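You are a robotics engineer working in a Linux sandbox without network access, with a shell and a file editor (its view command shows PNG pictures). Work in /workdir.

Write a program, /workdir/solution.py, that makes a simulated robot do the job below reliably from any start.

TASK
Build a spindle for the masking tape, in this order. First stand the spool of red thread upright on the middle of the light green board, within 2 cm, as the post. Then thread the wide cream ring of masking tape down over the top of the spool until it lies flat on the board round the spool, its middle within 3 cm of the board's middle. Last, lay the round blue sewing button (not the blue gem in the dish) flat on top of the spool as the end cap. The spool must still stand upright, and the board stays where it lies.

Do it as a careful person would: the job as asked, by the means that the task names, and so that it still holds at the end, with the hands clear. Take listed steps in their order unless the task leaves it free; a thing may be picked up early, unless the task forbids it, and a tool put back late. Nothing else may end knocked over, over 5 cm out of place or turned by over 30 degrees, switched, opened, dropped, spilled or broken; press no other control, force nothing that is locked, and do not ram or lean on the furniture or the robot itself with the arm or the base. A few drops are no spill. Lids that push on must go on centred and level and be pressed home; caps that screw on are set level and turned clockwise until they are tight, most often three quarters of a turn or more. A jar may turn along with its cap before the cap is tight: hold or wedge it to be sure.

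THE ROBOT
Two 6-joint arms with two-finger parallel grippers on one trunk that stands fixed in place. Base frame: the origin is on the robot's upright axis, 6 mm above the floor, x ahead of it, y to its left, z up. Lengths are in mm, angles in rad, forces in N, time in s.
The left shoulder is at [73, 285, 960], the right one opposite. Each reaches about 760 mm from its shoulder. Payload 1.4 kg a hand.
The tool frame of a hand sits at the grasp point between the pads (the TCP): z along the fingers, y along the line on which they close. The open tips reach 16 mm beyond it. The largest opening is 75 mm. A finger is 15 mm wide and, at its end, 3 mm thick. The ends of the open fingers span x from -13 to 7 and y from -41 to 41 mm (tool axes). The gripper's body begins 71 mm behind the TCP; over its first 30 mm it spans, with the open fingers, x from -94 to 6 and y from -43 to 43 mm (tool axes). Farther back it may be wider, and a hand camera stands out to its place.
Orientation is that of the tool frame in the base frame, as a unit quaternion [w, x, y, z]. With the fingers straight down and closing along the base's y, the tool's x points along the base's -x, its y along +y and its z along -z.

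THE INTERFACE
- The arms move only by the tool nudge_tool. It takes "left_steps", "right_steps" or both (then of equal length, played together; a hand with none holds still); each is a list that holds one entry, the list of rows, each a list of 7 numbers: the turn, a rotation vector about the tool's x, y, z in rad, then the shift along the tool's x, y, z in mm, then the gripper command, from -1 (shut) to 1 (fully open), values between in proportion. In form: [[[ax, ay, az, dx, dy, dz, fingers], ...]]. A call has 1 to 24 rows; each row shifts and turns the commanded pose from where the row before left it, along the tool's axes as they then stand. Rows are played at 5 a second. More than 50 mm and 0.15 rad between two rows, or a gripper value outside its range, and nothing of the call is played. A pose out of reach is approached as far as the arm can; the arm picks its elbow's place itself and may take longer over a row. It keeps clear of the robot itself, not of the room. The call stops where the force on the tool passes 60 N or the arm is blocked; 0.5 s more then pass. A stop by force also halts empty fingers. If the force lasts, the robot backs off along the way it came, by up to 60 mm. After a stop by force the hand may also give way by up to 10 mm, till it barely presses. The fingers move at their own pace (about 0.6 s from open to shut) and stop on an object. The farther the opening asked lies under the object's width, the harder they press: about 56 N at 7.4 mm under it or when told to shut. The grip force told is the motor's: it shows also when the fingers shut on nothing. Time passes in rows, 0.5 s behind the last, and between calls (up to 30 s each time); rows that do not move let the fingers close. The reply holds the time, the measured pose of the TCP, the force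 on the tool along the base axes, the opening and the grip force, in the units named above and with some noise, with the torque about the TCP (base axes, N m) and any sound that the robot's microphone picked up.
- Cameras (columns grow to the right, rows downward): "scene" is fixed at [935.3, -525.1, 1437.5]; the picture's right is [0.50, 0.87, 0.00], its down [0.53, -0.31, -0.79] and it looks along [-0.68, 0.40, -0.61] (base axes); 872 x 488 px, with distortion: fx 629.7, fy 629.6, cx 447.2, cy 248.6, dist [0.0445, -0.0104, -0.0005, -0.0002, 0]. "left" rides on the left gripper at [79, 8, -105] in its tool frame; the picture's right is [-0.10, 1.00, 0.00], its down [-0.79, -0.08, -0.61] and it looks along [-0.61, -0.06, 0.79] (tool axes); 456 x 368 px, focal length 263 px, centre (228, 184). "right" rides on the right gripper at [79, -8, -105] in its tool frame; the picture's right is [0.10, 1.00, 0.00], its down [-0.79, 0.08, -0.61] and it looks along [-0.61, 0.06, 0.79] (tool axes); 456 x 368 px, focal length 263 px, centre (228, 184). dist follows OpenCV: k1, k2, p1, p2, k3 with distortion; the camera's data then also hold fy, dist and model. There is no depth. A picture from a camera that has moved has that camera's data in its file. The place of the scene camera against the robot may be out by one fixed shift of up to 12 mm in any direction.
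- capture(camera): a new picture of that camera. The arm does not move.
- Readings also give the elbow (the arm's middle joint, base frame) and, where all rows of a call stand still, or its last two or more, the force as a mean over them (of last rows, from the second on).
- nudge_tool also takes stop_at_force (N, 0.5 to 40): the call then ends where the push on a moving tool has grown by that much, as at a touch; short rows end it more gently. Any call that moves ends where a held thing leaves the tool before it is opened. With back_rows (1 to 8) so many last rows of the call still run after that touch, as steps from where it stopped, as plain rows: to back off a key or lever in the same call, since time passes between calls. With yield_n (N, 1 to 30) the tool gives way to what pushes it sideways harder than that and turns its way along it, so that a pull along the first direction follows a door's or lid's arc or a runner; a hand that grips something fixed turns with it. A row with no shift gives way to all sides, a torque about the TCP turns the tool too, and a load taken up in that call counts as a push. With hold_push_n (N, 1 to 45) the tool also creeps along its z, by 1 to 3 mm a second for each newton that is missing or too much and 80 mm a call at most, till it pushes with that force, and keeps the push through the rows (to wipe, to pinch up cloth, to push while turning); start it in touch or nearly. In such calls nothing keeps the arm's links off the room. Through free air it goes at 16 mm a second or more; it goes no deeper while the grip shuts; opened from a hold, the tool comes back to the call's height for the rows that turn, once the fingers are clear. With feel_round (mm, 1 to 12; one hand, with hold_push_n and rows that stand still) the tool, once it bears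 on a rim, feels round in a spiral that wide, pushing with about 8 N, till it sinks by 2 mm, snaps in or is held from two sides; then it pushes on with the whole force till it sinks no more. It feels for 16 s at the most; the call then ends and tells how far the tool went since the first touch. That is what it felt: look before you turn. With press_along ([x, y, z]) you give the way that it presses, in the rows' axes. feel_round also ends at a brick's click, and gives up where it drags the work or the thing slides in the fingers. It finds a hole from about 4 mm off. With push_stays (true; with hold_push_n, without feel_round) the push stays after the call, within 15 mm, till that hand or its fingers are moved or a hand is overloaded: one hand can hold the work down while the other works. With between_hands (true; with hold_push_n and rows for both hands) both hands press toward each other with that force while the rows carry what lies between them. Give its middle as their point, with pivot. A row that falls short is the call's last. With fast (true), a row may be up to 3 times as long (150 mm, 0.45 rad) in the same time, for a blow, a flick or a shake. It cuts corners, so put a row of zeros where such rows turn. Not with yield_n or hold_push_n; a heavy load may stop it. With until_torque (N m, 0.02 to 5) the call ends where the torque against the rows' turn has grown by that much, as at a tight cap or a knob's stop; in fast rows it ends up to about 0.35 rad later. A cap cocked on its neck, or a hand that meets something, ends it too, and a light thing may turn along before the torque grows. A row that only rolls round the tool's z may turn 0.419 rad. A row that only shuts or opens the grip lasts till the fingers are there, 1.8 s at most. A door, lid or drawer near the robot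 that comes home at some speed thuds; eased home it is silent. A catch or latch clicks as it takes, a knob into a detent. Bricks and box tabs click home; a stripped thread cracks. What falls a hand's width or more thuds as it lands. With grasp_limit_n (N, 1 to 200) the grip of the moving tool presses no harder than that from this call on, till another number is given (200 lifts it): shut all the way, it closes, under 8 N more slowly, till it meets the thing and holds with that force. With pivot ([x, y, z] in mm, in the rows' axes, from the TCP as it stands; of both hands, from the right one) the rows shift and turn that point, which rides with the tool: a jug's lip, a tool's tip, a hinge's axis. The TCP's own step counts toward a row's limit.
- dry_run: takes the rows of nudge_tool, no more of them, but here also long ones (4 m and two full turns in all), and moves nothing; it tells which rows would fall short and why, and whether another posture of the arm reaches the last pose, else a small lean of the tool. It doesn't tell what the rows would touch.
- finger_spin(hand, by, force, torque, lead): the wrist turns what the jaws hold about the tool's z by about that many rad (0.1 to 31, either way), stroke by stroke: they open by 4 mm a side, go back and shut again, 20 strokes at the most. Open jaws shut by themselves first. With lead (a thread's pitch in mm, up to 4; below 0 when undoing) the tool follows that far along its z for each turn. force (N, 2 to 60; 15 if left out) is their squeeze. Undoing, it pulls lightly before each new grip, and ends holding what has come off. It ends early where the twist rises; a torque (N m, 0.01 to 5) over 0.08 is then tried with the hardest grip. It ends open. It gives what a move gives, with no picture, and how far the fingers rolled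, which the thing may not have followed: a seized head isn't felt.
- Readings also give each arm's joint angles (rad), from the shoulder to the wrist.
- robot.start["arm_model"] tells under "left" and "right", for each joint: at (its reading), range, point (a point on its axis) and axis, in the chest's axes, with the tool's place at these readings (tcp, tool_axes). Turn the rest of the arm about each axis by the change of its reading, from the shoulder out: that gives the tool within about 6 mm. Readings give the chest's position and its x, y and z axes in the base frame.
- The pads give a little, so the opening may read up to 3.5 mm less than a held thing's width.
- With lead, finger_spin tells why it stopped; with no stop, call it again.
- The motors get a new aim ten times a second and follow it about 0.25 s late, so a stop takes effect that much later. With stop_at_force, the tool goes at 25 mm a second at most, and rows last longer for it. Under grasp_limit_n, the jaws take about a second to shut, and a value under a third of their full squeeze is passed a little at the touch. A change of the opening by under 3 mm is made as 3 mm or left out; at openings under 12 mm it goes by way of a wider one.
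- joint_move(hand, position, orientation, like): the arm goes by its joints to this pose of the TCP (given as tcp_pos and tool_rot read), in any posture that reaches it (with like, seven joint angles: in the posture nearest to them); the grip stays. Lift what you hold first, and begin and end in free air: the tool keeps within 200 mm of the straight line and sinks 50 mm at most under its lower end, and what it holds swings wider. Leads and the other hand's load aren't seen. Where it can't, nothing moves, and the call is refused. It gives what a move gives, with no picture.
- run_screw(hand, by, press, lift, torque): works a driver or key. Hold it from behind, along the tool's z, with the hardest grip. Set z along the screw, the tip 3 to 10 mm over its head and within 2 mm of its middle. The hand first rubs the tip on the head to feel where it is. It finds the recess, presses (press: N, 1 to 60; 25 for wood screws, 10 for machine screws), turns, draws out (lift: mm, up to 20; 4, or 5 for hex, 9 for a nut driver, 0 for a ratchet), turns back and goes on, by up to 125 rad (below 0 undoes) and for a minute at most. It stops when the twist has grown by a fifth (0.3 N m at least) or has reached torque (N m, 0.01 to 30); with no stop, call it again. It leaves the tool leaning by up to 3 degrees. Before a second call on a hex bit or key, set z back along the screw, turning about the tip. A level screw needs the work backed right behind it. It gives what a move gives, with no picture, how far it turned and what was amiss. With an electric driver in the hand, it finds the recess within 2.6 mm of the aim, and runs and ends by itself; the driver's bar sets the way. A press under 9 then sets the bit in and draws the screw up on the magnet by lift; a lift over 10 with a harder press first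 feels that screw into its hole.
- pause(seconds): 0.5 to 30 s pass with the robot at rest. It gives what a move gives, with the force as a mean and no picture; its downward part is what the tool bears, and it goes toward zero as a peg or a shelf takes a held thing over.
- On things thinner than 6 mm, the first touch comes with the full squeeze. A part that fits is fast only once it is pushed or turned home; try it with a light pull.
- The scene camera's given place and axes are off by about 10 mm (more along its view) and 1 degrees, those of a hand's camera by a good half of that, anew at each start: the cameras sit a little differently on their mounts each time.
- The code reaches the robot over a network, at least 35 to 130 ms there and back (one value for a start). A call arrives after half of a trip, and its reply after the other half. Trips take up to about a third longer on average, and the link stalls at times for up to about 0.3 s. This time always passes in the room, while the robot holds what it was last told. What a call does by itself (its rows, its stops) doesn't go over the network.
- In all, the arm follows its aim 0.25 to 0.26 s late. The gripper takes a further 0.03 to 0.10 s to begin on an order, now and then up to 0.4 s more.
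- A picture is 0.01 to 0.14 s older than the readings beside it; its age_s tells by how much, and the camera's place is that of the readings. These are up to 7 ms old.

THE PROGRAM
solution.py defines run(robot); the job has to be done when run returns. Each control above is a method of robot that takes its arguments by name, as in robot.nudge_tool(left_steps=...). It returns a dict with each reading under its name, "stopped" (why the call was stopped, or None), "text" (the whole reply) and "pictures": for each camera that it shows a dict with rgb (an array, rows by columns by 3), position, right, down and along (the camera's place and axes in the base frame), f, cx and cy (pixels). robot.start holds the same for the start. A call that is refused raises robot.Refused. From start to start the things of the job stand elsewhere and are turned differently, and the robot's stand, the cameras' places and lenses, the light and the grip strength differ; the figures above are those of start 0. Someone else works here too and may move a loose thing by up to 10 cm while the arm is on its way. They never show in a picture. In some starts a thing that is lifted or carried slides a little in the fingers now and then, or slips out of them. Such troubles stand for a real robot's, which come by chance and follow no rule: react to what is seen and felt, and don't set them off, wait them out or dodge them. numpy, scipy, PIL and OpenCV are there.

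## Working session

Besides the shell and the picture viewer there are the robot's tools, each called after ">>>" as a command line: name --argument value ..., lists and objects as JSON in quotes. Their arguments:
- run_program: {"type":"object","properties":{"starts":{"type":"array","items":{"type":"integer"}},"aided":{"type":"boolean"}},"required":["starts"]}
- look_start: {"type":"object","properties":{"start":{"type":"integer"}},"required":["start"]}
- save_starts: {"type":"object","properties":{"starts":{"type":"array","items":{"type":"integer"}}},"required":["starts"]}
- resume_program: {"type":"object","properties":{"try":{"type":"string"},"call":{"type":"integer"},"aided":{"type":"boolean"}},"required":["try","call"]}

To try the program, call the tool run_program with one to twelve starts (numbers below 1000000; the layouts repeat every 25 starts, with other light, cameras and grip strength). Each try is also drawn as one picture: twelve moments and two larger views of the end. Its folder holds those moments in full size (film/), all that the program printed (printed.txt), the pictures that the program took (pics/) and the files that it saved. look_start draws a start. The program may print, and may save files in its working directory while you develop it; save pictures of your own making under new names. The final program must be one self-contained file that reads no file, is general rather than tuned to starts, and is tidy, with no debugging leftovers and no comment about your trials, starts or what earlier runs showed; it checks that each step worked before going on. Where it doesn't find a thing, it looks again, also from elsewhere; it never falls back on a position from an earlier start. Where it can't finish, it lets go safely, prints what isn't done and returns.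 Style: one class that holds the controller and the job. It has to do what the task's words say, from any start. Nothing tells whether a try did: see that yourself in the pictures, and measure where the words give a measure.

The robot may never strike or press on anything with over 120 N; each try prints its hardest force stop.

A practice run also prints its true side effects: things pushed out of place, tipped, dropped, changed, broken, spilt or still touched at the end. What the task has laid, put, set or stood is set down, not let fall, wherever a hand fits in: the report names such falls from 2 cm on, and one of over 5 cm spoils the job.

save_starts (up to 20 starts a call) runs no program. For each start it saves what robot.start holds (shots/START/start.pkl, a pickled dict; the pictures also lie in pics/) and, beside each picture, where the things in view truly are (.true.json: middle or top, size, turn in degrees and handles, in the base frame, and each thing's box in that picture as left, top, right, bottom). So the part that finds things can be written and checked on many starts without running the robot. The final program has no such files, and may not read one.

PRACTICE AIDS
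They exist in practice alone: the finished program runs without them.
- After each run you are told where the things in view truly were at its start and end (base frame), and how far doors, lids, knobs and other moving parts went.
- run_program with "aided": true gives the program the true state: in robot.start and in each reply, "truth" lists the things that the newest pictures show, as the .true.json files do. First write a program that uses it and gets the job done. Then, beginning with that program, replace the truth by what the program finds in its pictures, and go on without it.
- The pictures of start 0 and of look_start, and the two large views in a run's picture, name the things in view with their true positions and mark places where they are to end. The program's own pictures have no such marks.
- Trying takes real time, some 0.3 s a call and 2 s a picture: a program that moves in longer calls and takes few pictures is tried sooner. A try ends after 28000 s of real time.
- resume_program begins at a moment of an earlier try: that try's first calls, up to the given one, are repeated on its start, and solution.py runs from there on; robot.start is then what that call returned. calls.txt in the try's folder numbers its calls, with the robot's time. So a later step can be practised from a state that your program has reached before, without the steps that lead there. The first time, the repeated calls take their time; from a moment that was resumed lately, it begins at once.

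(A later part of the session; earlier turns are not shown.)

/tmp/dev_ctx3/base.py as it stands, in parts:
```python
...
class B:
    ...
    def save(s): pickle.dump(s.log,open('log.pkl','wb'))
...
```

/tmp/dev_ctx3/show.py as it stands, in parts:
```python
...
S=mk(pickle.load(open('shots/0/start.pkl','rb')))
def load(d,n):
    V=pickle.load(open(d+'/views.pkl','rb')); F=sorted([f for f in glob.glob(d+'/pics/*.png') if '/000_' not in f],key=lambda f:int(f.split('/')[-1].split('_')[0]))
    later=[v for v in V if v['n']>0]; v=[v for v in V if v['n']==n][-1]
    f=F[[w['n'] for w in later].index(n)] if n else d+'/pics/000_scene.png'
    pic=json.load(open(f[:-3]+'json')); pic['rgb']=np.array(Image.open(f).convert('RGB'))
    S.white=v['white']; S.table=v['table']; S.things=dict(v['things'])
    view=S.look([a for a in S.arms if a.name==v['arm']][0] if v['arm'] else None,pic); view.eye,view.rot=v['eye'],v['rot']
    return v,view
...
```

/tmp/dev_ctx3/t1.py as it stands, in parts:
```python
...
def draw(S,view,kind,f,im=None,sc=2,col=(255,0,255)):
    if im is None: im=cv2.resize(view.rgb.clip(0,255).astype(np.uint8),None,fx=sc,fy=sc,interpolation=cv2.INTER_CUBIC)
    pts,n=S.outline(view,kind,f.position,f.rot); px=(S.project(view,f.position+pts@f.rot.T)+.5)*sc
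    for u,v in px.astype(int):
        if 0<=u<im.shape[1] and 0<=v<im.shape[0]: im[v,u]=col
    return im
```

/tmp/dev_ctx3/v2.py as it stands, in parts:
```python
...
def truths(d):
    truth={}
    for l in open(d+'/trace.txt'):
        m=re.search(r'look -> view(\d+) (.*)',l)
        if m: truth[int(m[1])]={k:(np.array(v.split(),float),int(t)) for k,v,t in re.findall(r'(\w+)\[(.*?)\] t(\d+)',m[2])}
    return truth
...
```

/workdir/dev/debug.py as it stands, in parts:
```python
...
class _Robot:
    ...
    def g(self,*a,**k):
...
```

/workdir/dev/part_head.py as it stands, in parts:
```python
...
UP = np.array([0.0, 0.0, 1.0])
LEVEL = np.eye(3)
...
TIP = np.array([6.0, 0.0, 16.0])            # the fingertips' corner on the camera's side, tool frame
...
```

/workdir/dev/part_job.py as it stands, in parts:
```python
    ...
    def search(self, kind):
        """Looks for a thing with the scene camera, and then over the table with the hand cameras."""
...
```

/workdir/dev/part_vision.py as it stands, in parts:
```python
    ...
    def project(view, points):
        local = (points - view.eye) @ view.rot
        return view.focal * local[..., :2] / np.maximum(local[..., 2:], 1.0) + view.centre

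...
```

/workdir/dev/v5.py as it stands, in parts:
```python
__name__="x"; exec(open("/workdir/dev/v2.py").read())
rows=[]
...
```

```bash
cd /workdir && python dev/w1.py 013 2>&1 | cut -c1-220; cut -c1-200 runs/013_start32/trace.txt | grep -v "solve_errors\|fit board" | tail -60
```

```text
013_start0 spool#28 est-true [-1.8  0.7  3. ] tilt 1/0.6 | tape#56 est-true [-1.1  1.7 -0.3] tilt 1/0.8 | button#135 true off [ 0.  -1.   0.8] t1 est [-0.1 -0.9  1.7]
013_start1 spool#29 est-true [-4.5 -2.  -1.2] tilt 0/1.0 | tape#55 est-true [-4.7 -0.6 -2.6] tilt 1/0.7 | button#140 true off [-1.   0.   1.8] t1 est [-0.7 -0.2  0.6]
013_start12 spool#37 est-true [-4.3  0.2 -2.8] tilt 1/4.2 | tape#65 est-true [-3.1  0.7 -1.5] tilt 0/0.8 | button#201 true off [0.  0.  3.8] t1 est [ 1.  -0.6  2.5]
013_start14 spool#28 est-true [1.5 2.3 0.9] tilt 0/9.4 | tape#65 est-true [-2.1  0.5 -1.1] tilt 1/1.3 | button#131 true off [-1.  -2.   2.8] t2 est [-1.3 -2.   2.4]
013_start27 spool#33 est-true [ 0.1  1.5 -0.5] tilt 3/5.6 | tape#63 est-true [-0.7  0.3  0.8] tilt 1/0.7 | button#150 true off [ 1.  -2.  -0.2] t1 est [ 0.2 -0.6  0.8]
013_start3 spool#28 est-true [-4.1  1.3  1.5] tilt 1/4.0 | tape#63 est-true [-3.3  4.3  2. ] tilt 1/1.1 | button#184 true off [ 5.  -2.  -0.2] t1 est [1.  0.3 1.2]
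013_start32 spool#35 est-true [2.6 1.5 1.1] tilt 1/2.5 | tape#64 est-true [-1.9  0.5  1.3] tilt 1/1.2
013_start33 spool#29 est-true [-5.2 -2.  -7.6] tilt 1/3.0 | spool#57 est-true [-4.8  0.3 -7.5] tilt 1/3.6 | tape#89 est-true [-7.5 -1.2 -6.5] tilt 1/1.3 | button#133 true off [-2.  -3.  10.8] t2 est [2.8 0.7 3.6]
013_start36 spool#34 est-true [ 0.6  2.4 -0.3] tilt 1/1.4 | tape#62 est-true [-3.5  1.   2.5] tilt 1/0.9 | button#118 true off [-1.   1.   0.8] t0 est [-1.2  1.5  0.4]
013_start38 spool#28 est-true [-4.1  1.4  2. ] tilt 1/1.5 | tape#57 est-true [-3.6  1.2 -0.6] tilt 1/1.4 | button#101 true off [-1.   1.   1.8] t0 est [-0.6  1.   2.1]
013_start4 spool#33 est-true [ 0.7  9.7 -7.4] tilt 1/9.1 | tape#64 est-true [-4.8  1.4 -3.1] tilt 1/0.8 | button#111 true off [ 1.  -1.   1.8] t0 est [ 0.3 -0.1  2.4]
013_start9 spool#28 est-true [-4.   3.6 -1.8] tilt 1/4.1 | tape#59 est-true [-4.9  2.3 -1.4] tilt 1/1.4 | button#138 true off [-1.   1.   6.8] t2 est [ 1.  -0.6  3.8]
  #89 t117 pick(left, button, 0.56, 1.00)
    #91 travel(left, [510.1 245.2 929.3], R(p32.0), clearance=10, pace=30) -> None calls 1 err [0.158 0.469 -0.702]
    #92 look -> view92 spool[564.1 -39.0 814.4] t0 tape[568.1 -29.0 814.4] t0 button[580.1 238.0 811.2] t0
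    #92 sight(view92, button, [577.9 237.0 810.8], 140, False) -> <[595.9 239.5 808.8] tilt 0.0 s0.93/0.93> 
    #93 travel(left, [564.8 243.0 868.0], R(p32.0), clearance=10, pace=12) -> None calls 1 err [-0.131 1.460 -2.012]
    #94 look -> view94 spool[564.1 -39.0 814.4] t0 tape[568.1 -29.0 814.4] t0 button[580.1 238.0 811.2] t0
    #94 sight(view94, button, [595.9 239.5 808.8], 140, False) -> <[584.7 239.7 811.8] tilt 0.0 s0.91/0.91> 
      #95 settle(left, [564.2 242.0 859.9], R(p32.0), 4) -> None calls 0 err [0.905 0.541 0.493]
    #95 move(left, [564.2 242.0 859.9], R(p32.0), tolerance=4) -> None calls 1 err [0.905 0.541 0.493]
      #96 settle(left, [580.0 240.2 834.5], R(p32.0), 2.50) -> None calls 0 err [0.586 -0.216 0.299]
    #96 move(left, [580.0 240.2 834.5], R(p32.0), tolerance=2.50) -> None calls 1 err [0.586 -0.216 0.299]
      #97 move(left, [580.6 240.0 827.5], R(p31.9), pace=4) -> None calls 1 err [0.677 0.776 1.753]
    #99 lower(left, 828.51, patience=5) -> None calls 3 at [581.2 239.8 828.3] F [0.2, 0.9, 5.9] lag [0.004 0.020 0.018 -0.031 0.001 0.003]
    #100 look -> view100 spool[564.1 -39.0 814.4] t0 tape[568.1 -29.0 814.4] t0 button[580.1 238.0 811.2] t0
    #100 sight(view100, button, [584.7 239.7 811.5], 140, True) -> <[581.4 236.4 811.6] tilt 0.0 s1.00/1.00> 
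    #111 settle(left, [576.7 236.9 827.8], R(p31.8), 1.50) -> None calls 11 err [1.825 -0.213 1.003]
    #112 look -> view112 spool[564.1 -39.0 814.4] t0 tape[568.1 -29.0 814.4] t0 button[580.1 238.0 811.2] t0
    #112 sight(view112, button, [581.4 236.4 811.5], 140, True) -> <[580.9 234.1 811.6] tilt 0.0 s1.00/1.00> 
    #116 settle(left, [575.9 234.5 827.7], R(p33.2), 1.50) -> None calls 4 err [1.186 0.720 0.747]
    #117 look -> view117 spool[564.1 -39.0 814.4] t0 tape[568.1 -29.0 814.4] t0 button[580.1 238.0 811.2] t0
    #117 sight(view117, button, [580.9 234.1 811.5], 140, True) -> <[580.5 233.8 811.5] tilt 0.0 s1.00/1.00> 
    #118 grip(left, 18.00) -> 20.50 
    #119 move(left, [577.1 235.2 858.4], R(p33.8)) -> None calls 1 err [1.0 -4.1 -0.6]
      #120 look -> view120 spool[564.1 -39.0 814.4] t0 tape[568.1 -29.0 814.4] t0 button[581.1 229.0 837.2] t2
      #120 fit button -> <[581.3 234.1 839.0] tilt 20.8 s0.51/0.45> 
    #120 check_held(left) -> view120 tool [7.9 3.5 17.3] world <[581.3 234.1 839.0] tilt 20.8> w 20.5
  #120 t150 lay_button(left)
    #121 travel(left, [558.1 -37.4 892.0], R(p45.3), clearance=16, pace=18) -> None calls 1 err [0.468 2.613 -1.524]
      #122 look -> view122 spool[564.1 -39.0 814.4] t0 tape[568.1 -29.0 814.4] t0 button[576.1 -38.0 881.2] t14
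      #122 fit button -> <[565.2 -40.4 875.5] tilt 13.0 s1.00/0.88> 
    #122 check_held(left) -> view122 tool [4.5 0.2 16.8] world <[565.2 -40.4 875.5] tilt 13.0> w 20.5
    #122 sight(view122, spool, [564.9 -39.4 814.9], within=12) -> None 
    XX #122 lay_button InterruptedError('the spool is not where it was')
#122 t155 free_hands()
  #122 t155 put_aside(left, [580.5 233.8 811.5])
    #123 travel(left, [575.4 234.2 858.1], R(p32.0), clearance=16, pace=18) -> None calls 1 err [1.117 2.095 0.474]
      #124 look -> view124 spool[564.1 -39.0 814.4] t0 tape[568.1 -29.0 814.4] t0 button[579.1 234.0 838.2] t0
      #124 fit button -> <[582.1 235.8 841.7] tilt 1.3 s0.98/0.65> 
    #124 check_held(left) -> view124 tool [4.2 0.1 17.3] world <[582.1 235.8 841.7] tilt 1.3> w 20.5
      #125 settle(left, [574.9 234.3 838.5], R(p32.0), 4) -> None calls 0 err [0.181 -0.719 -1.399]
    #125 move(left, [574.9 234.3 838.5], R(p32.0), tolerance=4) -> None calls 1 err [0.181 -0.719 -1.399]
      #126 look -> view126 spool[564.1 -39.0 814.4] t0 tape[568.1 -29.0 814.4] t0 button[579.1 234.0 818.2] t0
      #126 fit button -> <[580.8 233.1 820.1] tilt 2.9 s1.00/0.54> 
    #126 check_held(left) -> view126 tool [4.2 0.2 17.3] world <[580.8 233.1 820.1] tilt 2.9> w 20.5
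    #126 settle(left, [574.9 234.3 838.4], R(p32.0), tolerance=3) -> None calls 0 err [0.228 -0.686 -1.375]
      #127 move(left, [575.1 233.6 827.4], R(p32.0), pace=4) -> None calls 1 err [1.729 0.377 1.918]
    #129 lower(left, 828.43) -> None calls 3 at [578.5 234.1 828.4] F [-2.7, -0.1, 4.1] lag [0.006 0.020 0.014 -0.000 0.005 0.004]
      #132 move(left, [553.7 234.1 874.9], R(p33.2)) -> None calls 1 err [0.117 0.298 -0.184]
#132 t169 transfer(spool)
  #132 t169 search(spool)
    #133 look -> view133 spool[564.1 -39.0 814.4] t0 tape[568.1 -29.0 814.4] t0 button[583.1 233.0 811.2] t0
    #133 sight(view133, spool) -> <[562.4 -38.4 814.9] tilt 0.0 s0.83/0.83> 
  #133 plan(spool, [562.4 -38.4 814.9], [564.1 -37.0 814.9]) -> None 
  #133 plan(spool, [507.4 -146.7 814.9], [564.1 -37.0 814.9]) -> None 
  #133 plan(spool, [596.9 -156.1 814.9], [564.1 -37.0 814.9]) -> None 
  #133 plan(spool, [531.3 82.0 814.9], [564.1 -37.0 814.9]) -> None 
  #133 plan(spool, [620.8 72.7 814.9], [564.1 -37.0 814.9]) -> None 
  XX #133 transfer RuntimeError('the spool is out of reach')
#134 move(left, [541.2 236.0 920.9], R(p33.2), pace=15) -> None calls 1 err [0.766 0.368 2.086]
#135 travel(left, [331.9 310.3 1003.9], R(p2.9), pace=40) -> None calls 1 err [-0.793 -1.627 2.314]
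```

```bash
cd /workdir && for s in 1 3 9 12; do echo == $s; cut -c1-220 runs/013_start$s/trace.txt | grep -v "solve_errors\|fit board" | grep -B14 -A1 "XX.*missed"; done
```

```text
== 1
      #87 move(left, [551.3 296.9 799.5], R(p20.0), pace=4) -> None calls 1 err [2.315 -0.500 1.733]
    #89 lower(left, 800.53, patience=5) -> None calls 3 at [553.0 296.4 800.2] F [4.7, -0.1, 5.0] lag [-0.001 0.018 0.019 -0.025 -0.002 0.003]
    #90 look -> view90 spool[515.9 6.1 788.1] t0 tape[512.9 9.1 788.1] t0 button[549.9 296.1 783.9] t0
    #90 sight(view90, button, [553.3 296.7 783.1], 140, True) -> <[550.5 295.6 783.1] tilt 0.0 s1.00/1.00> 
    #99 settle(left, [547.9 295.7 799.7], R(p20.4), 1.50) -> None calls 9 err [2.192 -0.174 0.617]
    #100 look -> view100 spool[515.9 6.1 788.1] t0 tape[512.9 9.1 788.1] t0 button[549.9 296.1 783.9] t0
    #100 sight(view100, button, [550.5 295.6 783.1], 140, True) -> <[549.0 294.6 783.2] tilt 0.0 s1.00/1.00> 
    #105 settle(left, [545.9 294.8 799.6], R(p22.2), 1.50) -> None calls 5 err [1.436 -0.105 0.459]
    #106 look -> view106 spool[515.9 6.1 788.1] t0 tape[512.9 9.1 788.1] t0 button[549.9 296.1 783.9] t0
    #106 sight(view106, button, [549.0 294.6 783.1], 140, True) -> <[547.6 293.8 783.2] tilt 0.0 s1.00/1.00> 
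    #108 settle(left, [544.2 293.9 799.5], R(p23.0), 1.50) -> None calls 2 err [1.005 -0.102 0.658]
    #109 look -> view109 spool[515.9 6.1 788.1] t0 tape[512.9 9.1 788.1] t0 button[549.9 296.1 783.9] t0
    #109 sight(view109, button, [547.6 293.8 783.1], 140, True) -> <[547.5 292.9 783.2] tilt 0.0 s1.00/1.00> 
    #110 grip(left, 18.00) -> 0.00 
    XX #110 pick InterruptedError('the fingers missed the button')
#110 t143 free_hands()
== 3
    #101 sight(view101, button, [533.7 297.8 802.4], 140, True) -> <[529.1 295.4 802.4] tilt 0.0 s0.99/0.99> 
    #113 settle(left, [524.4 295.4 818.6], R(p31.8), 1.50) -> None calls 12 err [2.613 0.286 0.735]
    #114 look -> view114 spool[600.1 34.0 807.6] t0 tape[601.1 41.0 807.6] t0 button[527.1 294.0 803.4] t0
    #114 sight(view114, button, [529.1 295.4 802.4], 140, True) -> <[528.3 294.0 802.4] tilt 0.0 s0.99/0.99> 
    #122 settle(left, [523.1 293.9 818.5], R(p33.3), 1.50) -> None calls 8 err [1.447 0.553 0.573]
    #123 look -> view123 spool[600.1 34.0 807.6] t0 tape[601.1 41.0 807.6] t0 button[527.1 294.0 803.4] t0
    #123 sight(view123, button, [528.3 294.0 802.4], 140, True) -> <[526.1 293.2 802.3] tilt 0.0 s0.99/0.99> 
    #128 settle(left, [520.7 293.0 818.4], R(p34.4), 1.50) -> None calls 5 err [1.185 0.345 0.695]
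    #129 look -> view129 spool[600.1 34.0 807.6] t0 tape[601.1 41.0 807.6] t0 button[527.1 294.0 803.4] t0
    #129 sight(view129, button, [526.1 293.2 802.4], 140, True) -> <[524.8 293.3 802.4] tilt 0.0 s0.98/0.98> 
    #131 settle(left, [519.1 292.9 818.3], R(p35.4), 1.50) -> None calls 2 err [0.841 -0.725 0.405]
    #132 look -> view132 spool[600.1 34.0 807.6] t0 tape[601.1 41.0 807.6] t0 button[527.1 294.0 803.4] t0
    #132 sight(view132, button, [524.8 293.3 802.4], 140, True) -> <[523.9 293.8 802.3] tilt 0.0 s0.98/0.98> 
    #133 grip(left, 18.00) -> 0.00 
    XX #133 pick InterruptedError('the fingers missed the button')
#133 t174 free_hands()
== 9
    #85 look -> view85 spool[585.0 0.7 812.9] t0 tape[585.0 3.7 812.9] t0 button[686.0 224.7 808.7] t0
    #85 sight(view85, button, [684.0 224.2 809.0], 140, False) -> <[679.4 228.0 810.7] tilt 0.0 s1.00/1.00> 
    #86 travel(left, [646.6 231.8 868.7], R(p34.0), clearance=10, pace=12) -> None calls 1 err [1.408 -0.763 0.220]
    #87 look -> view87 spool[585.0 0.7 812.9] t0 tape[585.0 3.7 812.9] t0 button[686.0 224.7 808.7] t0
    #87 sight(view87, button, [679.4 228.0 810.7], 140, False) -> <[679.1 227.2 808.5] tilt 0.0 s1.00/1.00> 
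      #88 settle(left, [657.4 229.7 856.0], R(p34.0), 4) -> None calls 0 err [2.948 -0.861 1.725]
    #88 move(left, [657.4 229.7 856.0], R(p34.0), tolerance=4) -> None calls 1 err [2.948 -0.861 1.725]
      #89 settle(left, [674.1 227.8 831.1], R(p34.0), 2.50) -> None calls 0 err [-1.494 -0.683 -0.495]
    #89 move(left, [674.1 227.8 831.1], R(p34.0), tolerance=2.50) -> None calls 1 err [-1.494 -0.683 -0.495]
      #90 move(left, [672.6 227.1 824.1], R(p34.0), pace=4) -> None calls 1 err [3.2 0.2 5.7]
    #94 lower(left, 825.12, patience=5) -> None calls 5 at [674.0 226.8 822.0] F [6.0, -0.7, 4.8] lag [0.001 0.011 0.031 -0.026 -0.001 -0.001]
    #95 look -> view95 spool[585.0 0.7 812.9] t0 tape[585.0 3.7 812.9] t0 button[686.0 224.7 808.7] t0
    #95 sight(view95, button, [679.1 227.2 805.5], 140, True) -> <[679.8 225.6 805.5] tilt 0.0 s0.92/0.92> 
    #96 grip(left, 18.00) -> 0.00 
    XX #96 pick InterruptedError('the fingers missed the button')
#96 t131 free_hands()
--
    #103 look -> view103 spool[585.0 0.7 812.9] t0 tape[585.0 3.7 812.9] t0 button[698.0 223.7 808.7] t0
    #103 sight(view103, button, [697.4 227.9 807.1], 140, False) -> <[690.8 228.6 806.8] tilt 0.0 s1.00/1.00> 
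      #104 settle(left, [669.0 231.0 854.3], R(p34.0), 4) -> None calls 0 err [1.029 -0.037 0.726]
    #104 move(left, [669.0 231.0 854.3], R(p34.0), tolerance=4) -> None calls 1 err [1.029 -0.037 0.726]
      #105 settle(left, [685.7 229.1 829.5], R(p34.0), 2.50) -> None calls 0 err [-0.529 0.698 -0.453]
    #105 move(left, [685.7 229.1 829.5], R(p34.0), tolerance=2.50) -> None calls 1 err [-0.529 0.698 -0.453]
      #106 move(left, [685.2 229.8 822.5], R(p34.1), pace=4) -> None calls 1 err [4.0 -0.5 0.6]
    #108 lower(left, 823.47, patience=5) -> None calls 3 at [688.7 229.1 822.5] F [10.0, -0.4, 3.0] lag [-0.001 0.007 0.013 0.005 -0.002 0.001]
    #109 look -> view109 spool[585.0 0.7 812.9] t0 tape[585.0 3.7 812.9] t0 button[698.0 223.7 808.7] t0
    #109 sight(view109, button, [690.8 228.6 806.0], 140, True) -> <[691.6 227.6 805.9] tilt 0.0 s0.95/0.95> 
    #113 settle(left, [686.1 228.3 822.0], R(p35.5), 1.50) -> None calls 4 err [0.702 0.013 0.527]
    #114 look -> view114 spool[585.0 0.7 812.9] t0 tape[585.0 3.7 812.9] t0 button[698.0 223.7 808.7] t0
    #114 sight(view114, button, [691.6 227.6 806.0], 140, True) -> <[691.2 226.8 805.9] tilt 0.0 s0.97/0.97> 
    #115 grip(left, 18.00) -> 0.00 
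    XX #115 pick InterruptedError('the fingers missed the button')
#115 t154 free_hands()
== 12
      #97 move(left, [532.4 258.8 824.7], R(p15.7), pace=4) -> None calls 1 err [2.1 -0.1 3.6]
    #102 lower(left, 825.65, patience=5) -> None calls 6 at [534.7 258.6 827.8] F [1.7, -1.6, 8.9] lag [-0.004 0.037 0.025 -0.037 -0.002 -0.001]
    #103 look -> view103 spool[505.6 -27.6 816.0] t0 tape[502.6 -21.6 816.0] t0 button[528.6 257.4 812.8] t0
    #103 sight(view103, button, [535.2 259.1 810.8], 140, True) -> <[532.1 258.9 810.8] tilt 0.0 s0.90/0.90> 
    #115 settle(left, [530.1 259.1 827.3], R(p17.3), 1.50) -> None calls 12 err [2.634 -0.304 0.608]
    #116 look -> view116 spool[505.6 -27.6 816.0] t0 tape[502.6 -21.6 816.0] t0 button[528.6 257.4 812.8] t0
    #116 sight(view116, button, [532.1 258.9 810.8], 140, True) -> <[530.6 259.2 810.8] tilt 0.0 s0.89/0.89> 
    #123 settle(left, [528.1 259.4 827.2], R(p18.7), 1.50) -> None calls 7 err [1.783 -0.305 -0.183]
    #124 look -> view124 spool[505.6 -27.6 816.0] t0 tape[502.6 -21.6 816.0] t0 button[528.6 257.4 812.8] t0
    #124 sight(view124, button, [530.6 259.2 810.8], 140, True) -> <[527.3 259.2 810.9] tilt 0.0 s1.00/1.00> 
    #131 settle(left, [524.5 259.5 827.2], R(p19.8), 1.50) -> None calls 7 err [-1.325 0.668 0.567]
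    #132 look -> view132 spool[505.6 -27.6 816.0] t0 tape[502.6 -21.6 816.0] t0 button[528.6 257.4 812.8] t0
    #132 sight(view132, button, [527.3 259.2 810.8], 140, True) -> <[527.8 259.9 810.9] tilt 0.0 s1.00/1.00> 
    #133 grip(left, 18.00) -> 0.00 
    XX #133 pick InterruptedError('the fingers missed the button')
#133 t170 free_hands()
```

```bash
cd /workdir && grep -h "lower(" runs/013_start*/trace.txt | sed 's/^ *//' | cut -c1-170; cat dev/show.py dev/v2.py dev/w1.py
```

```text
#31 lower(right, 809.97) -> None calls 3 at [418.8 -18.4 813.1] F [0.4, 0.4, 5.0] lag [0.004 0.020 0.024 -0.043 0.007 -0.003]
#60 lower(right, 804.44) -> None calls 3 at [378.1 13.3 804.8] F [0.7, -0.7, 4.1] lag [-0.001 0.018 0.012 -0.022 0.005 -0.005]
#90 lower(left, 795.65, patience=5) -> None calls 3 at [400.4 271.6 797.1] F [0.3, -0.7, 8.5] lag [-0.000 0.032 0.017 -0.037 -0.001 0.000]
#32 lower(right, 822.69) -> None calls 3 at [512.5 5.3 820.5] F [-2.8, -2.1, 3.2] lag [-0.001 0.027 0.006 -0.015 -0.006 -0.005]
#59 lower(right, 807.70) -> None calls 4 at [477.3 41.5 805.5] F [4.9, 3.9, 5.3] lag [0.003 0.016 0.019 -0.025 0.007 -0.002]
#89 lower(left, 800.53, patience=5) -> None calls 3 at [553.0 296.4 800.2] F [4.7, -0.1, 5.0] lag [-0.001 0.018 0.019 -0.025 -0.002 0.003]
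#122 lower(left, 801.09, patience=5) -> None calls 3 at [589.8 298.3 799.4] F [3.2, -1.4, 5.3] lag [-0.003 0.020 0.012 -0.015 -0.003 -0.002]
#40 lower(right, 855.39) -> None calls 3 at [496.6 -28.8 852.6] F [-0.3, -0.9, 3.0] lag [0.002 0.023 0.010 -0.003 -0.007 0.003]
#68 lower(right, 838.54) -> None calls 3 at [469.4 13.7 838.1] F [-4.8, -3.1, 3.0] lag [0.004 0.020 0.010 -0.024 0.013 -0.000]
#102 lower(left, 825.65, patience=5) -> None calls 6 at [534.7 258.6 827.8] F [1.7, -1.6, 8.9] lag [-0.004 0.037 0.025 -0.037 -0.002 -0.001]
#149 lower(left, 825.24, patience=5) -> None calls 6 at [521.2 261.2 827.9] F [2.3, -0.6, 12.6] lag [-0.000 0.047 0.029 -0.049 0.000 0.000]
#188 lower(left, 828.93, patience=5) -> None calls 3 at [495.0 259.7 828.8] F [-1.9, -0.2, 6.5] lag [-0.001 0.030 0.010 -0.031 -0.001 -0.000]
#32 lower(right, 851.26) -> None calls 3 at [528.5 34.8 850.7] F [-3.0, -3.4, 2.9] lag [0.002 0.027 -0.002 0.000 0.001 -0.000]
#71 lower(right, 840.55) -> None calls 3 at [505.4 80.4 838.8] F [-2.2, -1.9, 1.7] lag [0.002 0.014 0.013 -0.020 0.004 -0.006]
#104 lower(left, 831.03, patience=5) -> None calls 4 at [479.8 259.4 830.2] F [2.0, -0.7, 6.7] lag [-0.000 0.020 0.022 -0.029 -0.005 -0.003]
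#38 lower(right, 826.77) -> None calls 3 at [447.7 -6.6 824.2] F [-2.0, -1.3, 3.3] lag [0.001 0.018 0.008 -0.007 0.002 0.003]
#66 lower(right, 807.82) -> None calls 3 at [414.4 28.3 808.9] F [4.4, 3.2, 5.1] lag [0.000 0.015 0.011 -0.017 0.008 -0.001]
#96 lower(left, 801.29, patience=5) -> None calls 3 at [419.2 255.2 801.8] F [1.5, -0.6, 8.2] lag [0.002 0.024 0.020 -0.035 -0.002 0.002]
#115 lower(left, 801.05, patience=5) -> None calls 4 at [421.7 256.9 801.8] F [1.9, -0.4, 8.9] lag [0.005 0.031 0.030 -0.041 0.003 0.001]
#31 lower(right, 842.62) -> None calls 3 at [593.6 34.3 844.5] F [6.3, 4.2, 3.0] lag [0.000 0.018 0.013 0.019 0.006 -0.005]
#67 lower(right, 832.55) -> None calls 3 at [571.2 80.0 831.7] F [1.4, 2.3, 1.7] lag [0.002 0.014 0.008 -0.006 0.007 -0.005]
#100 lower(left, 816.45, patience=5) -> None calls 6 at [528.7 297.2 819.1] F [-7.9, 0.1, 13.8] lag [0.002 0.062 0.015 -0.070 0.002 -0.001]
#146 lower(left, 819.17, patience=5) -> None calls 4 at [549.0 283.7 819.8] F [-1.6, 0.1, 8.1] lag [0.002 0.036 0.010 -0.040 0.001 0.002]
#38 lower(right, 853.40) -> None calls 3 at [560.9 -41.2 852.7] F [6.5, 4.6, 3.6] lag [0.001 0.003 0.013 -0.018 -0.001 -0.004]
#69 lower(right, 836.14) -> None calls 5 at [538.9 8.7 835.3] F [4.8, 2.7, 5.2] lag [0.001 0.024 0.017 -0.001 -0.000 -0.007]
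#99 lower(left, 828.51, patience=5) -> None calls 3 at [581.2 239.8 828.3] F [0.2, 0.9, 5.9] lag [0.004 0.020 0.018 -0.031 0.001 0.003]
#129 lower(left, 828.43) -> None calls 3 at [578.5 234.1 828.4] F [-2.7, -0.1, 4.1] lag [0.006 0.020 0.014 -0.000 0.005 0.004]
#36 lower(right, 821.22) -> None calls 7 at [518.2 -2.5 811.3] F [3.3, 1.7, 6.1] lag [-0.003 0.016 0.026 -0.022 -0.002 -0.001]
#64 lower(right, 825.82) -> None calls 7 at [511.0 -6.9 816.1] F [-3.6, -2.6, 1.6] lag [-0.001 0.021 0.010 -0.012 -0.004 -0.003]
#92 lower(right, 805.61) -> None calls 3 at [479.0 28.6 801.3] F [-3.3, -2.9, 0.4] lag [0.001 0.019 -0.004 -0.009 0.001 -0.006]
#113 lower(right, 794.71, patience=5) -> None calls 6 at [389.0 112.9 790.9] F [1.6, 2.3, 5.8] lag [0.001 0.020 0.033 -0.042 -0.001 0.001]
#37 lower(right, 828.54) -> None calls 3 at [494.3 46.5 828.3] F [2.4, 2.4, 3.3] lag [-0.001 0.014 0.014 -0.006 -0.002 -0.004]
#65 lower(right, 818.15) -> None calls 3 at [458.9 86.3 819.8] F [3.6, 3.9, 5.4] lag [0.000 0.016 0.022 -0.027 0.005 -0.007]
#95 lower(left, 809.09, patience=5) -> None calls 3 at [427.5 309.4 809.5] F [1.6, -0.2, 7.5] lag [0.001 0.027 0.014 -0.029 0.003 0.002]
#31 lower(right, 807.84) -> None calls 3 at [473.0 81.8 809.3] F [-1.1, -1.8, 3.3] lag [0.005 0.016 0.019 -0.008 0.001 0.001]
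#61 lower(right, 799.29) -> None calls 3 at [435.7 116.8 799.6] F [-1.2, -1.2, 2.2] lag [0.001 0.012 0.013 -0.013 0.008 -0.006]
#91 lower(left, 791.28, patience=5) -> None calls 3 at [392.9 307.4 792.8] F [-1.9, -1.2, 8.2] lag [-0.005 0.034 0.014 -0.039 -0.001 -0.001]
#39 lower(right, 805.58) -> None calls 5 at [436.9 51.2 797.3] F [0.2, -0.5, 3.2] lag [0.002 0.014 0.015 -0.005 -0.001 -0.002]
#67 lower(right, 796.16) -> None calls 3 at [401.8 84.7 794.8] F [-1.9, -2.5, 2.9] lag [0.002 0.020 0.003 -0.014 0.004 -0.001]
#97 lower(left, 787.72, patience=5) -> None calls 3 at [379.3 395.9 787.9] F [-1.8, -0.6, 7.2] lag [-0.003 0.031 0.008 -0.028 -0.007 0.007]
#32 lower(right, 848.19) -> None calls 4 at [576.9 3.3 845.5] F [1.1, -0.6, 2.1] lag [0.002 0.012 0.027 -0.020 -0.004 -0.005]
#62 lower(right, 836.45) -> None calls 3 at [551.8 42.2 834.5] F [-1.2, -1.2, 1.6] lag [0.002 0.017 0.006 -0.013 0.004 -0.005]
#94 lower(left, 825.12, patience=5) -> None calls 5 at [674.0 226.8 822.0] F [6.0, -0.7, 4.8] lag [0.001 0.011 0.031 -0.026 -0.001 -0.001]
#108 lower(left, 823.47, patience=5) -> None calls 3 at [688.7 229.1 822.5] F [10.0, -0.4, 3.0] lag [-0.001 0.007 0.013 0.005 -0.002 0.001]
#128 lower(left, 824.99, patience=5) -> None calls 4 at [695.6 232.3 821.6] F [5.5, -0.2, 5.0] lag [0.000 0.022 0.020 -0.026 -0.001 0.003]
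# show.py rundir [cols] n n n...   -> /tmp/m.png
exec(open('/workdir/dev/t1.py').read())
import glob
from PIL import Image,ImageDraw
S=mk(pickle.load(open('shots/0/start.pkl','rb')))
def load(d,n):
    V=pickle.load(open(d+'/views.pkl','rb')); F=sorted([f for f in glob.glob(d+'/pics/*.png') if '/000_' not in f],key=lambda f:int(f.split('/')[-1].split('_')[0]))
    later=[v for v in V if v['n']>0]; v=[v for v in V if v['n']==n][-1]
    f=F[[w['n'] for w in later].index(n)] if n else d+'/pics/000_scene.png'
    pic=json.load(open(f[:-3]+'json')); pic['rgb']=np.array(Image.open(f).convert('RGB'))
    S.white=v['white']; S.table=v['table']; S.things=dict(v['things'])
    view=S.look([a for a in S.arms if a.name==v['arm']][0] if v['arm'] else None,pic); view.eye,view.rot=v['eye'],v['rot']
    return v,view
if __name__=='__main__':
    cols=int(sys.argv[1]); tiles=[]
    for a in sys.argv[2:]:
        if not a.isdigit(): d=a; continue
        v,view=load(d,int(a)); sc=1 if cols>2 else 2
        im=cv2.resize(view.rgb.clip(0,255).astype(np.uint8),None,fx=sc,fy=sc,interpolation=cv2.INTER_CUBIC)
        for k,f in v.get('fits',[]):
            if f and f.score>.4: draw(S,view,k,f,im,sc,(255,0,255) if f.score>.6 else (255,255,0))
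        im=Image.fromarray(im); im.thumbnail((456*sc,368*sc)); ImageDraw.Draw(im).text((3,3),d[-12:]+' '+a,fill=(255,255,0)); tiles.append(im)
    w,h=456*sc,368*sc; W=Image.new('RGB',(w*cols,h*((len(tiles)+cols-1)//cols)))
    for i,t in enumerate(tiles): W.paste(t,(w*(i%cols),h*(i//cols)))
    W.save('/tmp/m.png')
__n=__name__; __name__="x"; exec(open("/workdir/dev/show.py").read()); __name__=__n
import re
def truths(d):
    truth={}
    for l in open(d+'/trace.txt'):
        m=re.search(r'look -> view(\d+) (.*)',l)
        if m: truth[int(m[1])]={k:(np.array(v.split(),float),int(t)) for k,v,t in re.findall(r'(\w+)\[(.*?)\] t(\d+)',m[2])}
    return truth
if __name__=='__main__':
  tiles=[]
  for a in sys.argv[1:]:
    d,n,k=a.split(':'); d='runs/'+d; n=int(n); v,view=load(d,n); t=truths(d)[n][k][0]
    f=S.fit(view,k,t,LEVEL,np.array([30,30,.01,0,0,0])); print(a,f.position-t,f.bleed)
    c=S.project(view,f.position+UP*HEIGHT[k]/2).astype(int); r=30 if k=='button' else 48; sc=480//(2*r)
    raw=np.array(Image.open(sorted([x for x in glob.glob(d+'/pics/*.png') if '/000_' not in x],key=lambda f:int(f.split('/')[-1].split('_')[0]))[[w['n'] for w in pickle.load(open(d+'/views.pkl','rb')) if w['n']>0].index(n)]).convert('RGB'))
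    im=cv2.resize(raw,None,fx=sc,fy=sc,interpolation=cv2.INTER_CUBIC); draw(S,view,k,f,im,sc,(255,255,0))
    tiles.append(im[(c[1]-r)*sc:(c[1]+r)*sc,(c[0]-r)*sc:(c[0]+r)*sc])
  while len(tiles)%3: tiles.append(tiles[0]*0)
  Image.fromarray(np.vstack([np.hstack(tiles[i:i+3]) for i in range(0,len(tiles),3)])).save('/tmp/m.png')
import sys,re,glob,numpy as np
np.set_printoptions(suppress=True,precision=1,linewidth=200)
V=lambda s:np.array(s.split(),float)
for d in sorted(sum([glob.glob('runs/%s_*'%a) for a in sys.argv[1:]],[])):
    T=None; mode=None; out=[]; board=None
    for l in open(d+'/trace.txt'):
        m=re.search(r'look -> view(\d+) (.*)',l)
        if m: T={k:(V(v),int(t)) for k,v,t in re.findall(r'(\w+)\[(.*?)\] t(\d+)',m[2])}; n=m[1]
        m=re.search(r't\d+ (stand_spool|thread_tape|lay_button|inspect|free_hands)\(',l)
        if m:
            if m[1]=='inspect' and mode in('stand_spool','thread_tape','lay_button') and last:
                k=mode.split('_')[1]
                if k=='button': out.append('button#%s true off %s t%d est %s'%(last[0],last[1]['button'][0]-last[1]['spool'][0]-[0,0,43],last[1]['button'][1],held-spool-[0,0,43]))
                else: out.append('%s#%s est-true %s tilt %d/%s'%(k,last[0],held-last[1][k][0],last[1][k][1],tilt))
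            mode=m[1]; last=None
        m=re.search(r'check_held.*world <\[(.*?)\] tilt (.*?)>',l)
        if m and T: held=V(m[1]); tilt=m[2]; last=(n,T)
        m=re.search(r'sight\(view\d+, spool.*-> <\[(.*?)\]',l)
        if m: spool=V(m[1])
    print(d[5:],' | '.join(out))
```

```bash
cd /workdir && sed -n 60,125p runs/013_start9/moves.txt
```

```text
88 t120.1 left 4 g0.07 [651.8, 245.1, 837.0] w 40.0 ff 0.0 F [-7.0, 1.3, -0.3]
89 t121.9 left 6 g0.07 [664.6, 243.4, 810.7] w 40.0 ff 0.1 F [-8.4, 1.3, 0.7]
90 t123.1 left 3 g0.07 [668.0, 243.3, 809.8] w 40.0 ff 0.0 F [-4.1, -0.4, 1.4]
91 t124.0 left 2 g0.07 [667.2, 243.1, 806.5] w 40.0 ff 0.1 F [0.8, 0.9, 1.3]
92 t125.0 left 2 g0.07 [666.5, 243.2, 802.9] w 40.0 ff 0.0 F [2.9, 0.4, 3.3]
93 t125.9 left 2 g0.07 [666.4, 243.2, 802.8] w 40.0 ff 0.1 F [6.3, -1.2, 4.0]
94 t126.9 left 2 g0.07 [666.4, 242.9, 802.5] w 40.0 ff 0.1 F [6.0, -0.7, 4.8]
96 t131.4 left 7 g-1.00 [667.5, 242.7, 802.8] w 0.0 ff 9.8 F [-0.6, 0.1, 2.4]
97 t132.5 left 2 g-0.20 [666.5, 234.6, 802.6] w 29.9 ff 0.0 F [-1.8, -1.2, 3.1]
98 t134.7 left 8 g-0.20 [632.7, 241.9, 893.8] w 29.9 ff 0.0 F [7.9, -0.6, 0.3]
99 t136.0 left 2 g0.07 [632.6, 241.9, 893.7] w 40.0 ff 0.2 F [3.5, -0.5, -0.9]
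100 t137.2 left 3 g0.07 [598.8, 250.8, 898.7] w 40.0 ff 0.1 F [6.4, -1.2, 0.7]
102 t139.6 left 9 g0.07 [656.9, 247.4, 845.8] w 40.0 ff 0.1 F [-9.1, 1.5, -0.9]
104 t140.9 left 3 g0.07 [661.9, 246.9, 834.9] w 40.0 ff 0.0 F [-12.1, 0.7, 0.6]
105 t142.6 left 5 g0.07 [677.5, 245.0, 810.0] w 40.0 ff 0.1 F [-12.6, 1.4, 1.2]
106 t143.8 left 3 g0.07 [681.1, 244.7, 803.6] w 40.0 ff 0.0 F [-4.7, 0.5, 0.1]
107 t144.8 left 2 g0.07 [681.3, 244.7, 803.7] w 40.0 ff 0.2 F [7.5, 0.5, 1.7]
108 t145.8 left 2 g0.07 [681.0, 244.9, 803.7] w 40.0 ff 0.1 F [10.0, -0.4, 3.0]
110 t146.8 left 2 g0.07 [680.7, 244.6, 803.5] w 40.0 ff 0.1 F [6.5, -1.0, 2.2]
111 t147.8 left 2 g0.07 [680.6, 243.9, 803.5] w 40.0 ff 0.0 F [7.6, -1.3, 1.8]
112 t148.7 left 2 g0.07 [680.4, 243.4, 803.4] w 40.0 ff 0.1 F [7.4, -0.4, 1.2]
113 t149.7 left 2 g0.07 [679.0, 243.8, 803.3] w 40.0 ff 0.1 F [1.0, 1.0, 0.5]
115 t154.0 left 7 g-1.00 [674.7, 246.5, 803.0] w 0.0 ff 17.2 F [-3.0, 0.1, 1.1]
116 t155.1 left 2 g-0.20 [674.1, 237.8, 803.3] w 29.9 ff 0.0 F [7.8, -1.2, 2.6]
117 t157.3 left 8 g-0.20 [641.2, 244.7, 893.7] w 29.9 ff 0.0 F [10.0, -0.1, 0.1]
118 t158.8 left 2 g0.07 [640.2, 244.6, 893.2] w 40.0 ff 0.0 F [2.3, -0.9, -1.9]
119 t159.9 left 3 g0.07 [607.8, 251.4, 899.2] w 40.0 ff 0.1 F [6.3, -1.0, -0.5]
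121 t162.2 left 8 g0.07 [662.1, 252.0, 845.9] w 40.0 ff 0.0 F [-8.6, 0.8, 0.8]
123 t163.5 left 3 g0.07 [669.3, 251.9, 835.6] w 40.0 ff 0.1 F [-14.0, 1.0, 1.1]
124 t165.3 left 6 g0.07 [687.7, 247.8, 813.1] w 40.0 ff 0.1 F [-11.2, 1.6, 0.2]
125 t166.4 left 3 g0.07 [688.0, 247.6, 804.2] w 40.0 ff 0.0 F [1.5, -0.1, 0.7]
126 t167.4 left 2 g0.07 [687.6, 247.5, 803.1] w 40.0 ff 0.0 F [2.5, -0.4, 3.2]
127 t168.5 left 2 g0.07 [687.7, 247.5, 802.6] w 39.8 ff 0.0 F [2.1, 0.9, 5.2]
128 t169.5 left 2 g0.07 [687.8, 247.5, 802.6] w 39.8 ff 0.0 F [5.5, -0.2, 5.0]
130 t172.9 left 7 g-1.00 [692.2, 249.0, 802.9] w 20.9 ff 15.0 F [-5.3, 0.1, 1.4]
131 t174.7 left 6 g-1.00 [687.4, 248.7, 828.3] w 20.9 ff 14.7 F [3.2, -0.3, -2.9]
133 t179.2 left 19 g-1.00 [570.8, 16.2, 871.0] w 20.9 ff 14.8 F [6.8, -3.8, -0.8]
135 t180.9 left 5 g-1.00 [568.2, 18.4, 862.2] w 20.9 ff 14.5 F [6.1, -3.3, 0.6]
137 t182.2 left 3 g-1.00 [567.1, 19.4, 858.4] w 20.9 ff 14.9 F [4.6, -1.7, 0.3]
139 t184.3 left 2 g0.07 [567.4, 20.0, 858.0] w 39.8 ff 0.1 F [0.3, 0.1, -0.3]
140 t186.5 left 8 g0.07 [545.0, 33.3, 903.8] w 39.8 ff 0.1 F [9.3, -5.3, -0.3]
141 t187.7 left 3 g0.07 [514.7, 39.2, 898.7] w 39.8 ff 0.0 F [-8.4, 5.9, -1.6]
143 t192.0 left 17 g0.07 [306.0, 300.0, 975.0] w 39.8 ff 0.2 F [2.6, -0.9, 1.6]
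```

```bash
cd /workdir && cat > dev/x1.py <<'EOF'
# last look before each button grip
__n=__name__; __name__="x"; exec(open("/workdir/dev/v2.py").read()); __name__=__n
tiles=[]
for d in sorted(sum([glob.glob('runs/%s*'%a) for a in sys.argv[1:]],[])):
    L=open(d+'/trace.txt').read().split('\n'); last=None
    for l in L:
        m=re.search(r'sight\(view(\d+), button.*True\) -> <\[(.*?)\]',l)
        if m: last=(int(m[1]),np.array(m[2].split(),float))
        m=re.search(r'grip\(\w+, 18.00\) -> (.*)',l)
        if m and last:
            v,view=load(d,last[0]); p,R=v['tool']; sc=3
            im=cv2.resize(view.rgb.clip(0,255).astype(np.uint8),None,fx=sc,fy=sc,interpolation=cv2.INTER_CUBIC)
            f=SimpleNamespace(position=last[1],rot=LEVEL); draw(S,view,'button',f,im,sc,(255,255,0))
            tips=p+(TIP+np.outer([-1,1],[0,21.5,0]))@R.T; px=(S.project(view,tips)+.5)*sc
            cv2.line(im,tuple(px[0].astype(int)),tuple(px[1].astype(int)),(255,0,0),1)
            c=(px.mean(0)).astype(int); im=np.ascontiguousarray(im[c[1]-90:c[1]+90,c[0]-190:c[0]+190])
            ahead=np.cross(R[:,1],UP); off=(last[1]-tips.mean(0))@ahead
            t=truths(d)[last[0]]['button'][0]
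            cv2.putText(im,'%s #%d w%s off%.1f p%.0f'%(d[5:],last[0],m[1][:4],off,np.degrees(np.arccos(-R[2,2]))),(2,12),0,.45,(255,0,255),1); tiles.append(im); last=None
while len(tiles)%4: tiles.append(tiles[0]*0)
Image.fromarray(np.vstack([np.hstack(tiles[i:i+4]) for i in range(0,len(tiles),4)])).save('/tmp/m.png')
EOF
python dev/x1.py 013
```

```text
(no output)
```

View /tmp/m.png

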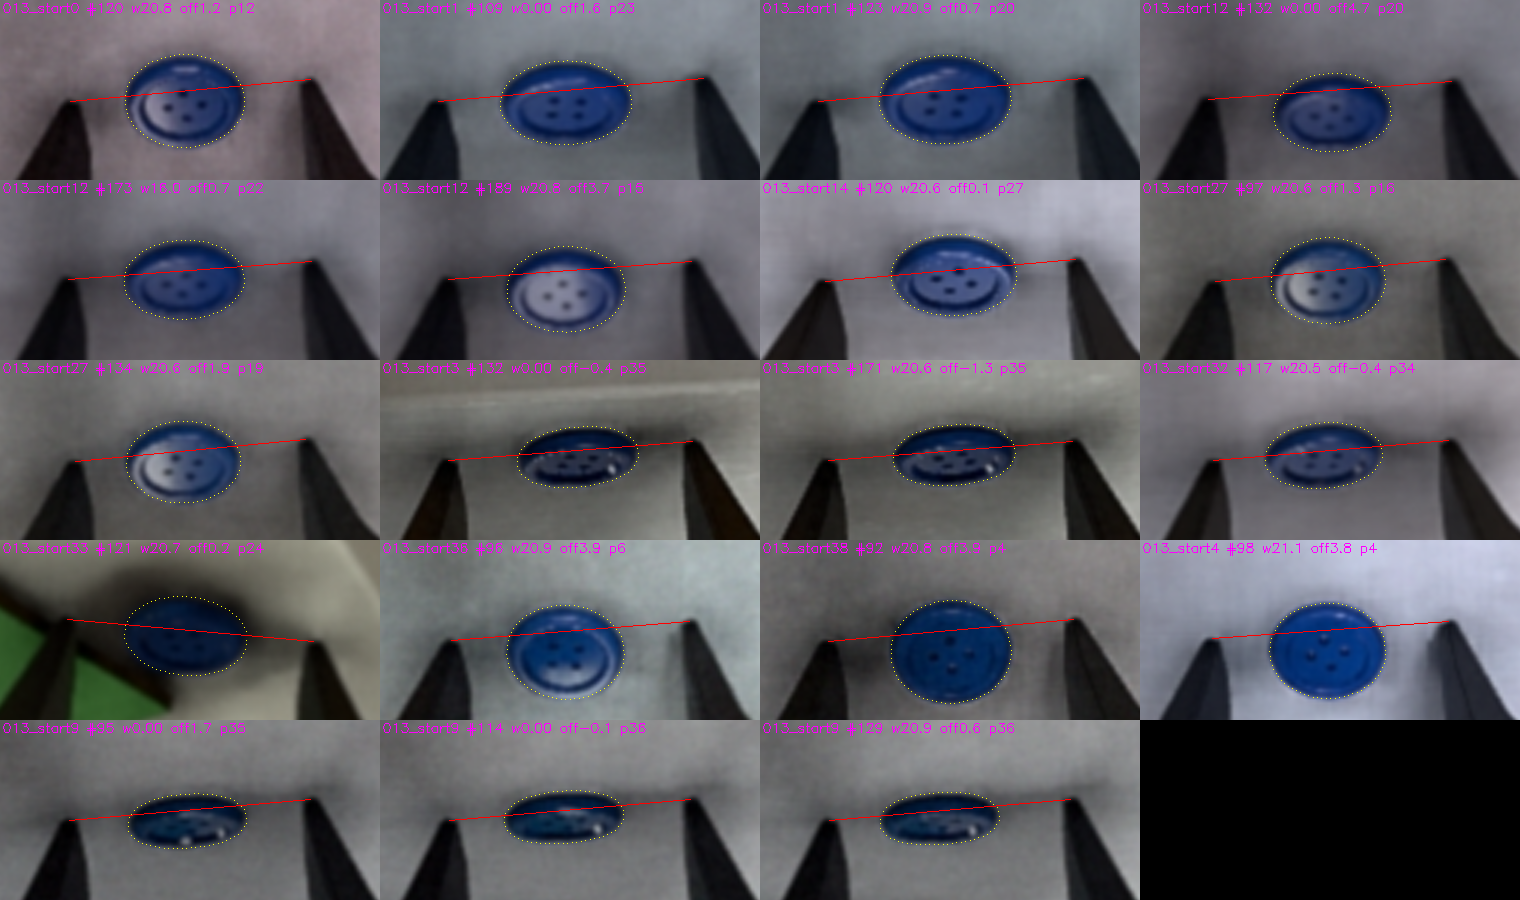

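```bash
cd /workdir && cat > dev/x2.py <<'EOF'
import sys,glob,re,numpy as np
for d in sorted(sum([glob.glob('runs/%s*'%a) for a in sys.argv[1:]],[])):
    M={}
    for l in open(d+'/moves.txt'):
        m=re.match(r'(\d+) t\S+ (\w+) (\d+) g(\S+) (\[.*?\]) w (\S+) ff (\S+) F (\[.*\])',l); M[int(m[1])]=(np.array(eval(m[5])),float(m[6]),float(m[7]),np.array(eval(m[8])))
    T=[l for l in open(d+'/trace.txt')]
    for i,l in enumerate(T):
        m=re.search(r'#(\d+) grip\(\w+, 18.00\) -> (.*)',l)
        if m:
            n=int(m[1]); p=max(k for k in M if k<n)
            before=[re.search(r'button\[(.*?)\]',x)[1] for x in T[:i] if 'look ->' in x and 'button[' in x][-1]
            after=[re.search(r'button\[(.*?)\]',x)[1] for x in T[i:] if 'look ->' in x and 'button[' in x][0]
            print(d[5:],n,'w',M[n][1],'moved',(M[n][0]-M[p][0]).round(1),'F',M[p][3],'->',M[n][3],'button moved',np.array(after.split(),float)-np.array(before.split(),float))
EOF
python dev/x2.py 013
```

```text
013_start0 121 w 20.8 moved [-6.9 -5.7 -0.5] F [4.3 3.  9. ] -> [2.5 1.7 9.4] button moved [-6. -5. 28.]
013_start1 110 w 0.0 moved [-6.1  1.6 -0.4] F [6.5 0.2 2.9] -> [5.7 1.3 4.5] button moved [40.  2.  0.]
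013_start1 124 w 20.9 moved [ 0.8  1.4 -0.2] F [ 3.2 -1.4  5.3] -> [ 2.1 -0.9  6. ] button moved [-3.  2. 26.]
013_start12 133 w 0.0 moved [-24.7   1.8   1.4] F [ 6.9 -1.6  2.9] -> [ 3.3 -0.3  8.8] button moved [-16.   1.   0.]
013_start12 174 w 16.0 moved [-27.1   0.4   1.3] F [7.5 2.4 3.6] -> [ 2.2 -0.3  9. ] button moved [-18.  -2.   0.]
013_start12 190 w 20.8 moved [ 0.8  0.  -0.1] F [-1.9 -0.2  6.5] -> [ 1.9 -0.5  6.7] button moved [-2.  1. 29.]
013_start14 121 w 20.6 moved [-1.3  2.  -0.2] F [ 3.6 -1.4  2.6] -> [ 3.8 -1.1  2.5] button moved [-1.  1. 28.]
013_start27 98 w 20.6 moved [1.1 0.3 0. ] F [ 1.5 -0.6  8.2] -> [-0.1  0.2  5.7] button moved [-1.  1.  0.]
013_start27 135 w 20.6 moved [-3.5  0.4 -0.2] F [ 4.9 -0.2  3.5] -> [2.7 1.3 6.7] button moved [ 0. -1. 31.]
013_start3 133 w 0.0 moved [-4.5 -7.6 -0.2] F [6.8 2.1 3.2] -> [5.6 1.4 4.6] button moved [ 22. -11.   0.]
013_start3 172 w 20.6 moved [-4.4  0.5 -0.2] F [6.3 0.  1.4] -> [2.1 0.  3.3] button moved [ 0. -1. 28.]
013_start32 118 w 20.5 moved [-3.7 -6.5 -0.7] F [6.1 2.8 3.2] -> [3.1 0.7 2.7] button moved [ 1. -9. 26.]
013_start33 122 w 20.7 moved [-2.5  1.5 -0.3] F [-3.  -4.5  3.2] -> [-0.4  1.5  4.3] button moved [-2.  1. 32.]
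013_start36 97 w 20.9 moved [ 0.6  1.1 -0.2] F [ 1.6 -0.2  7.5] -> [-0.9  0.   7.8] button moved [ 0.  2. 28.]
013_start38 93 w 20.8 moved [ 0.5  1.8 -0.1] F [-1.9 -1.2  8.2] -> [0.7 0.1 8.6] button moved [ 0.  1. 30.]
013_start4 99 w 21.1 moved [-0.3  1.7  0. ] F [-1.8 -0.6  7.2] -> [-1.  -0.1  6.8] button moved [-1.  1. 28.]
013_start9 96 w 0.0 moved [ 1.1 -0.2  0.3] F [ 6.  -0.7  4.8] -> [-0.6  0.1  2.4] button moved [12. -1.  0.]
013_start9 115 w 0.0 moved [-4.3  2.7 -0.3] F [1.  1.  0.5] -> [-3.   0.1  1.1] button moved [9. 3. 0.]
013_start9 130 w 20.9 moved [4.4 1.5 0.3] F [ 5.5 -0.2  5. ] -> [-5.3  0.1  1.4] button moved [-3.  4. 24.]
```

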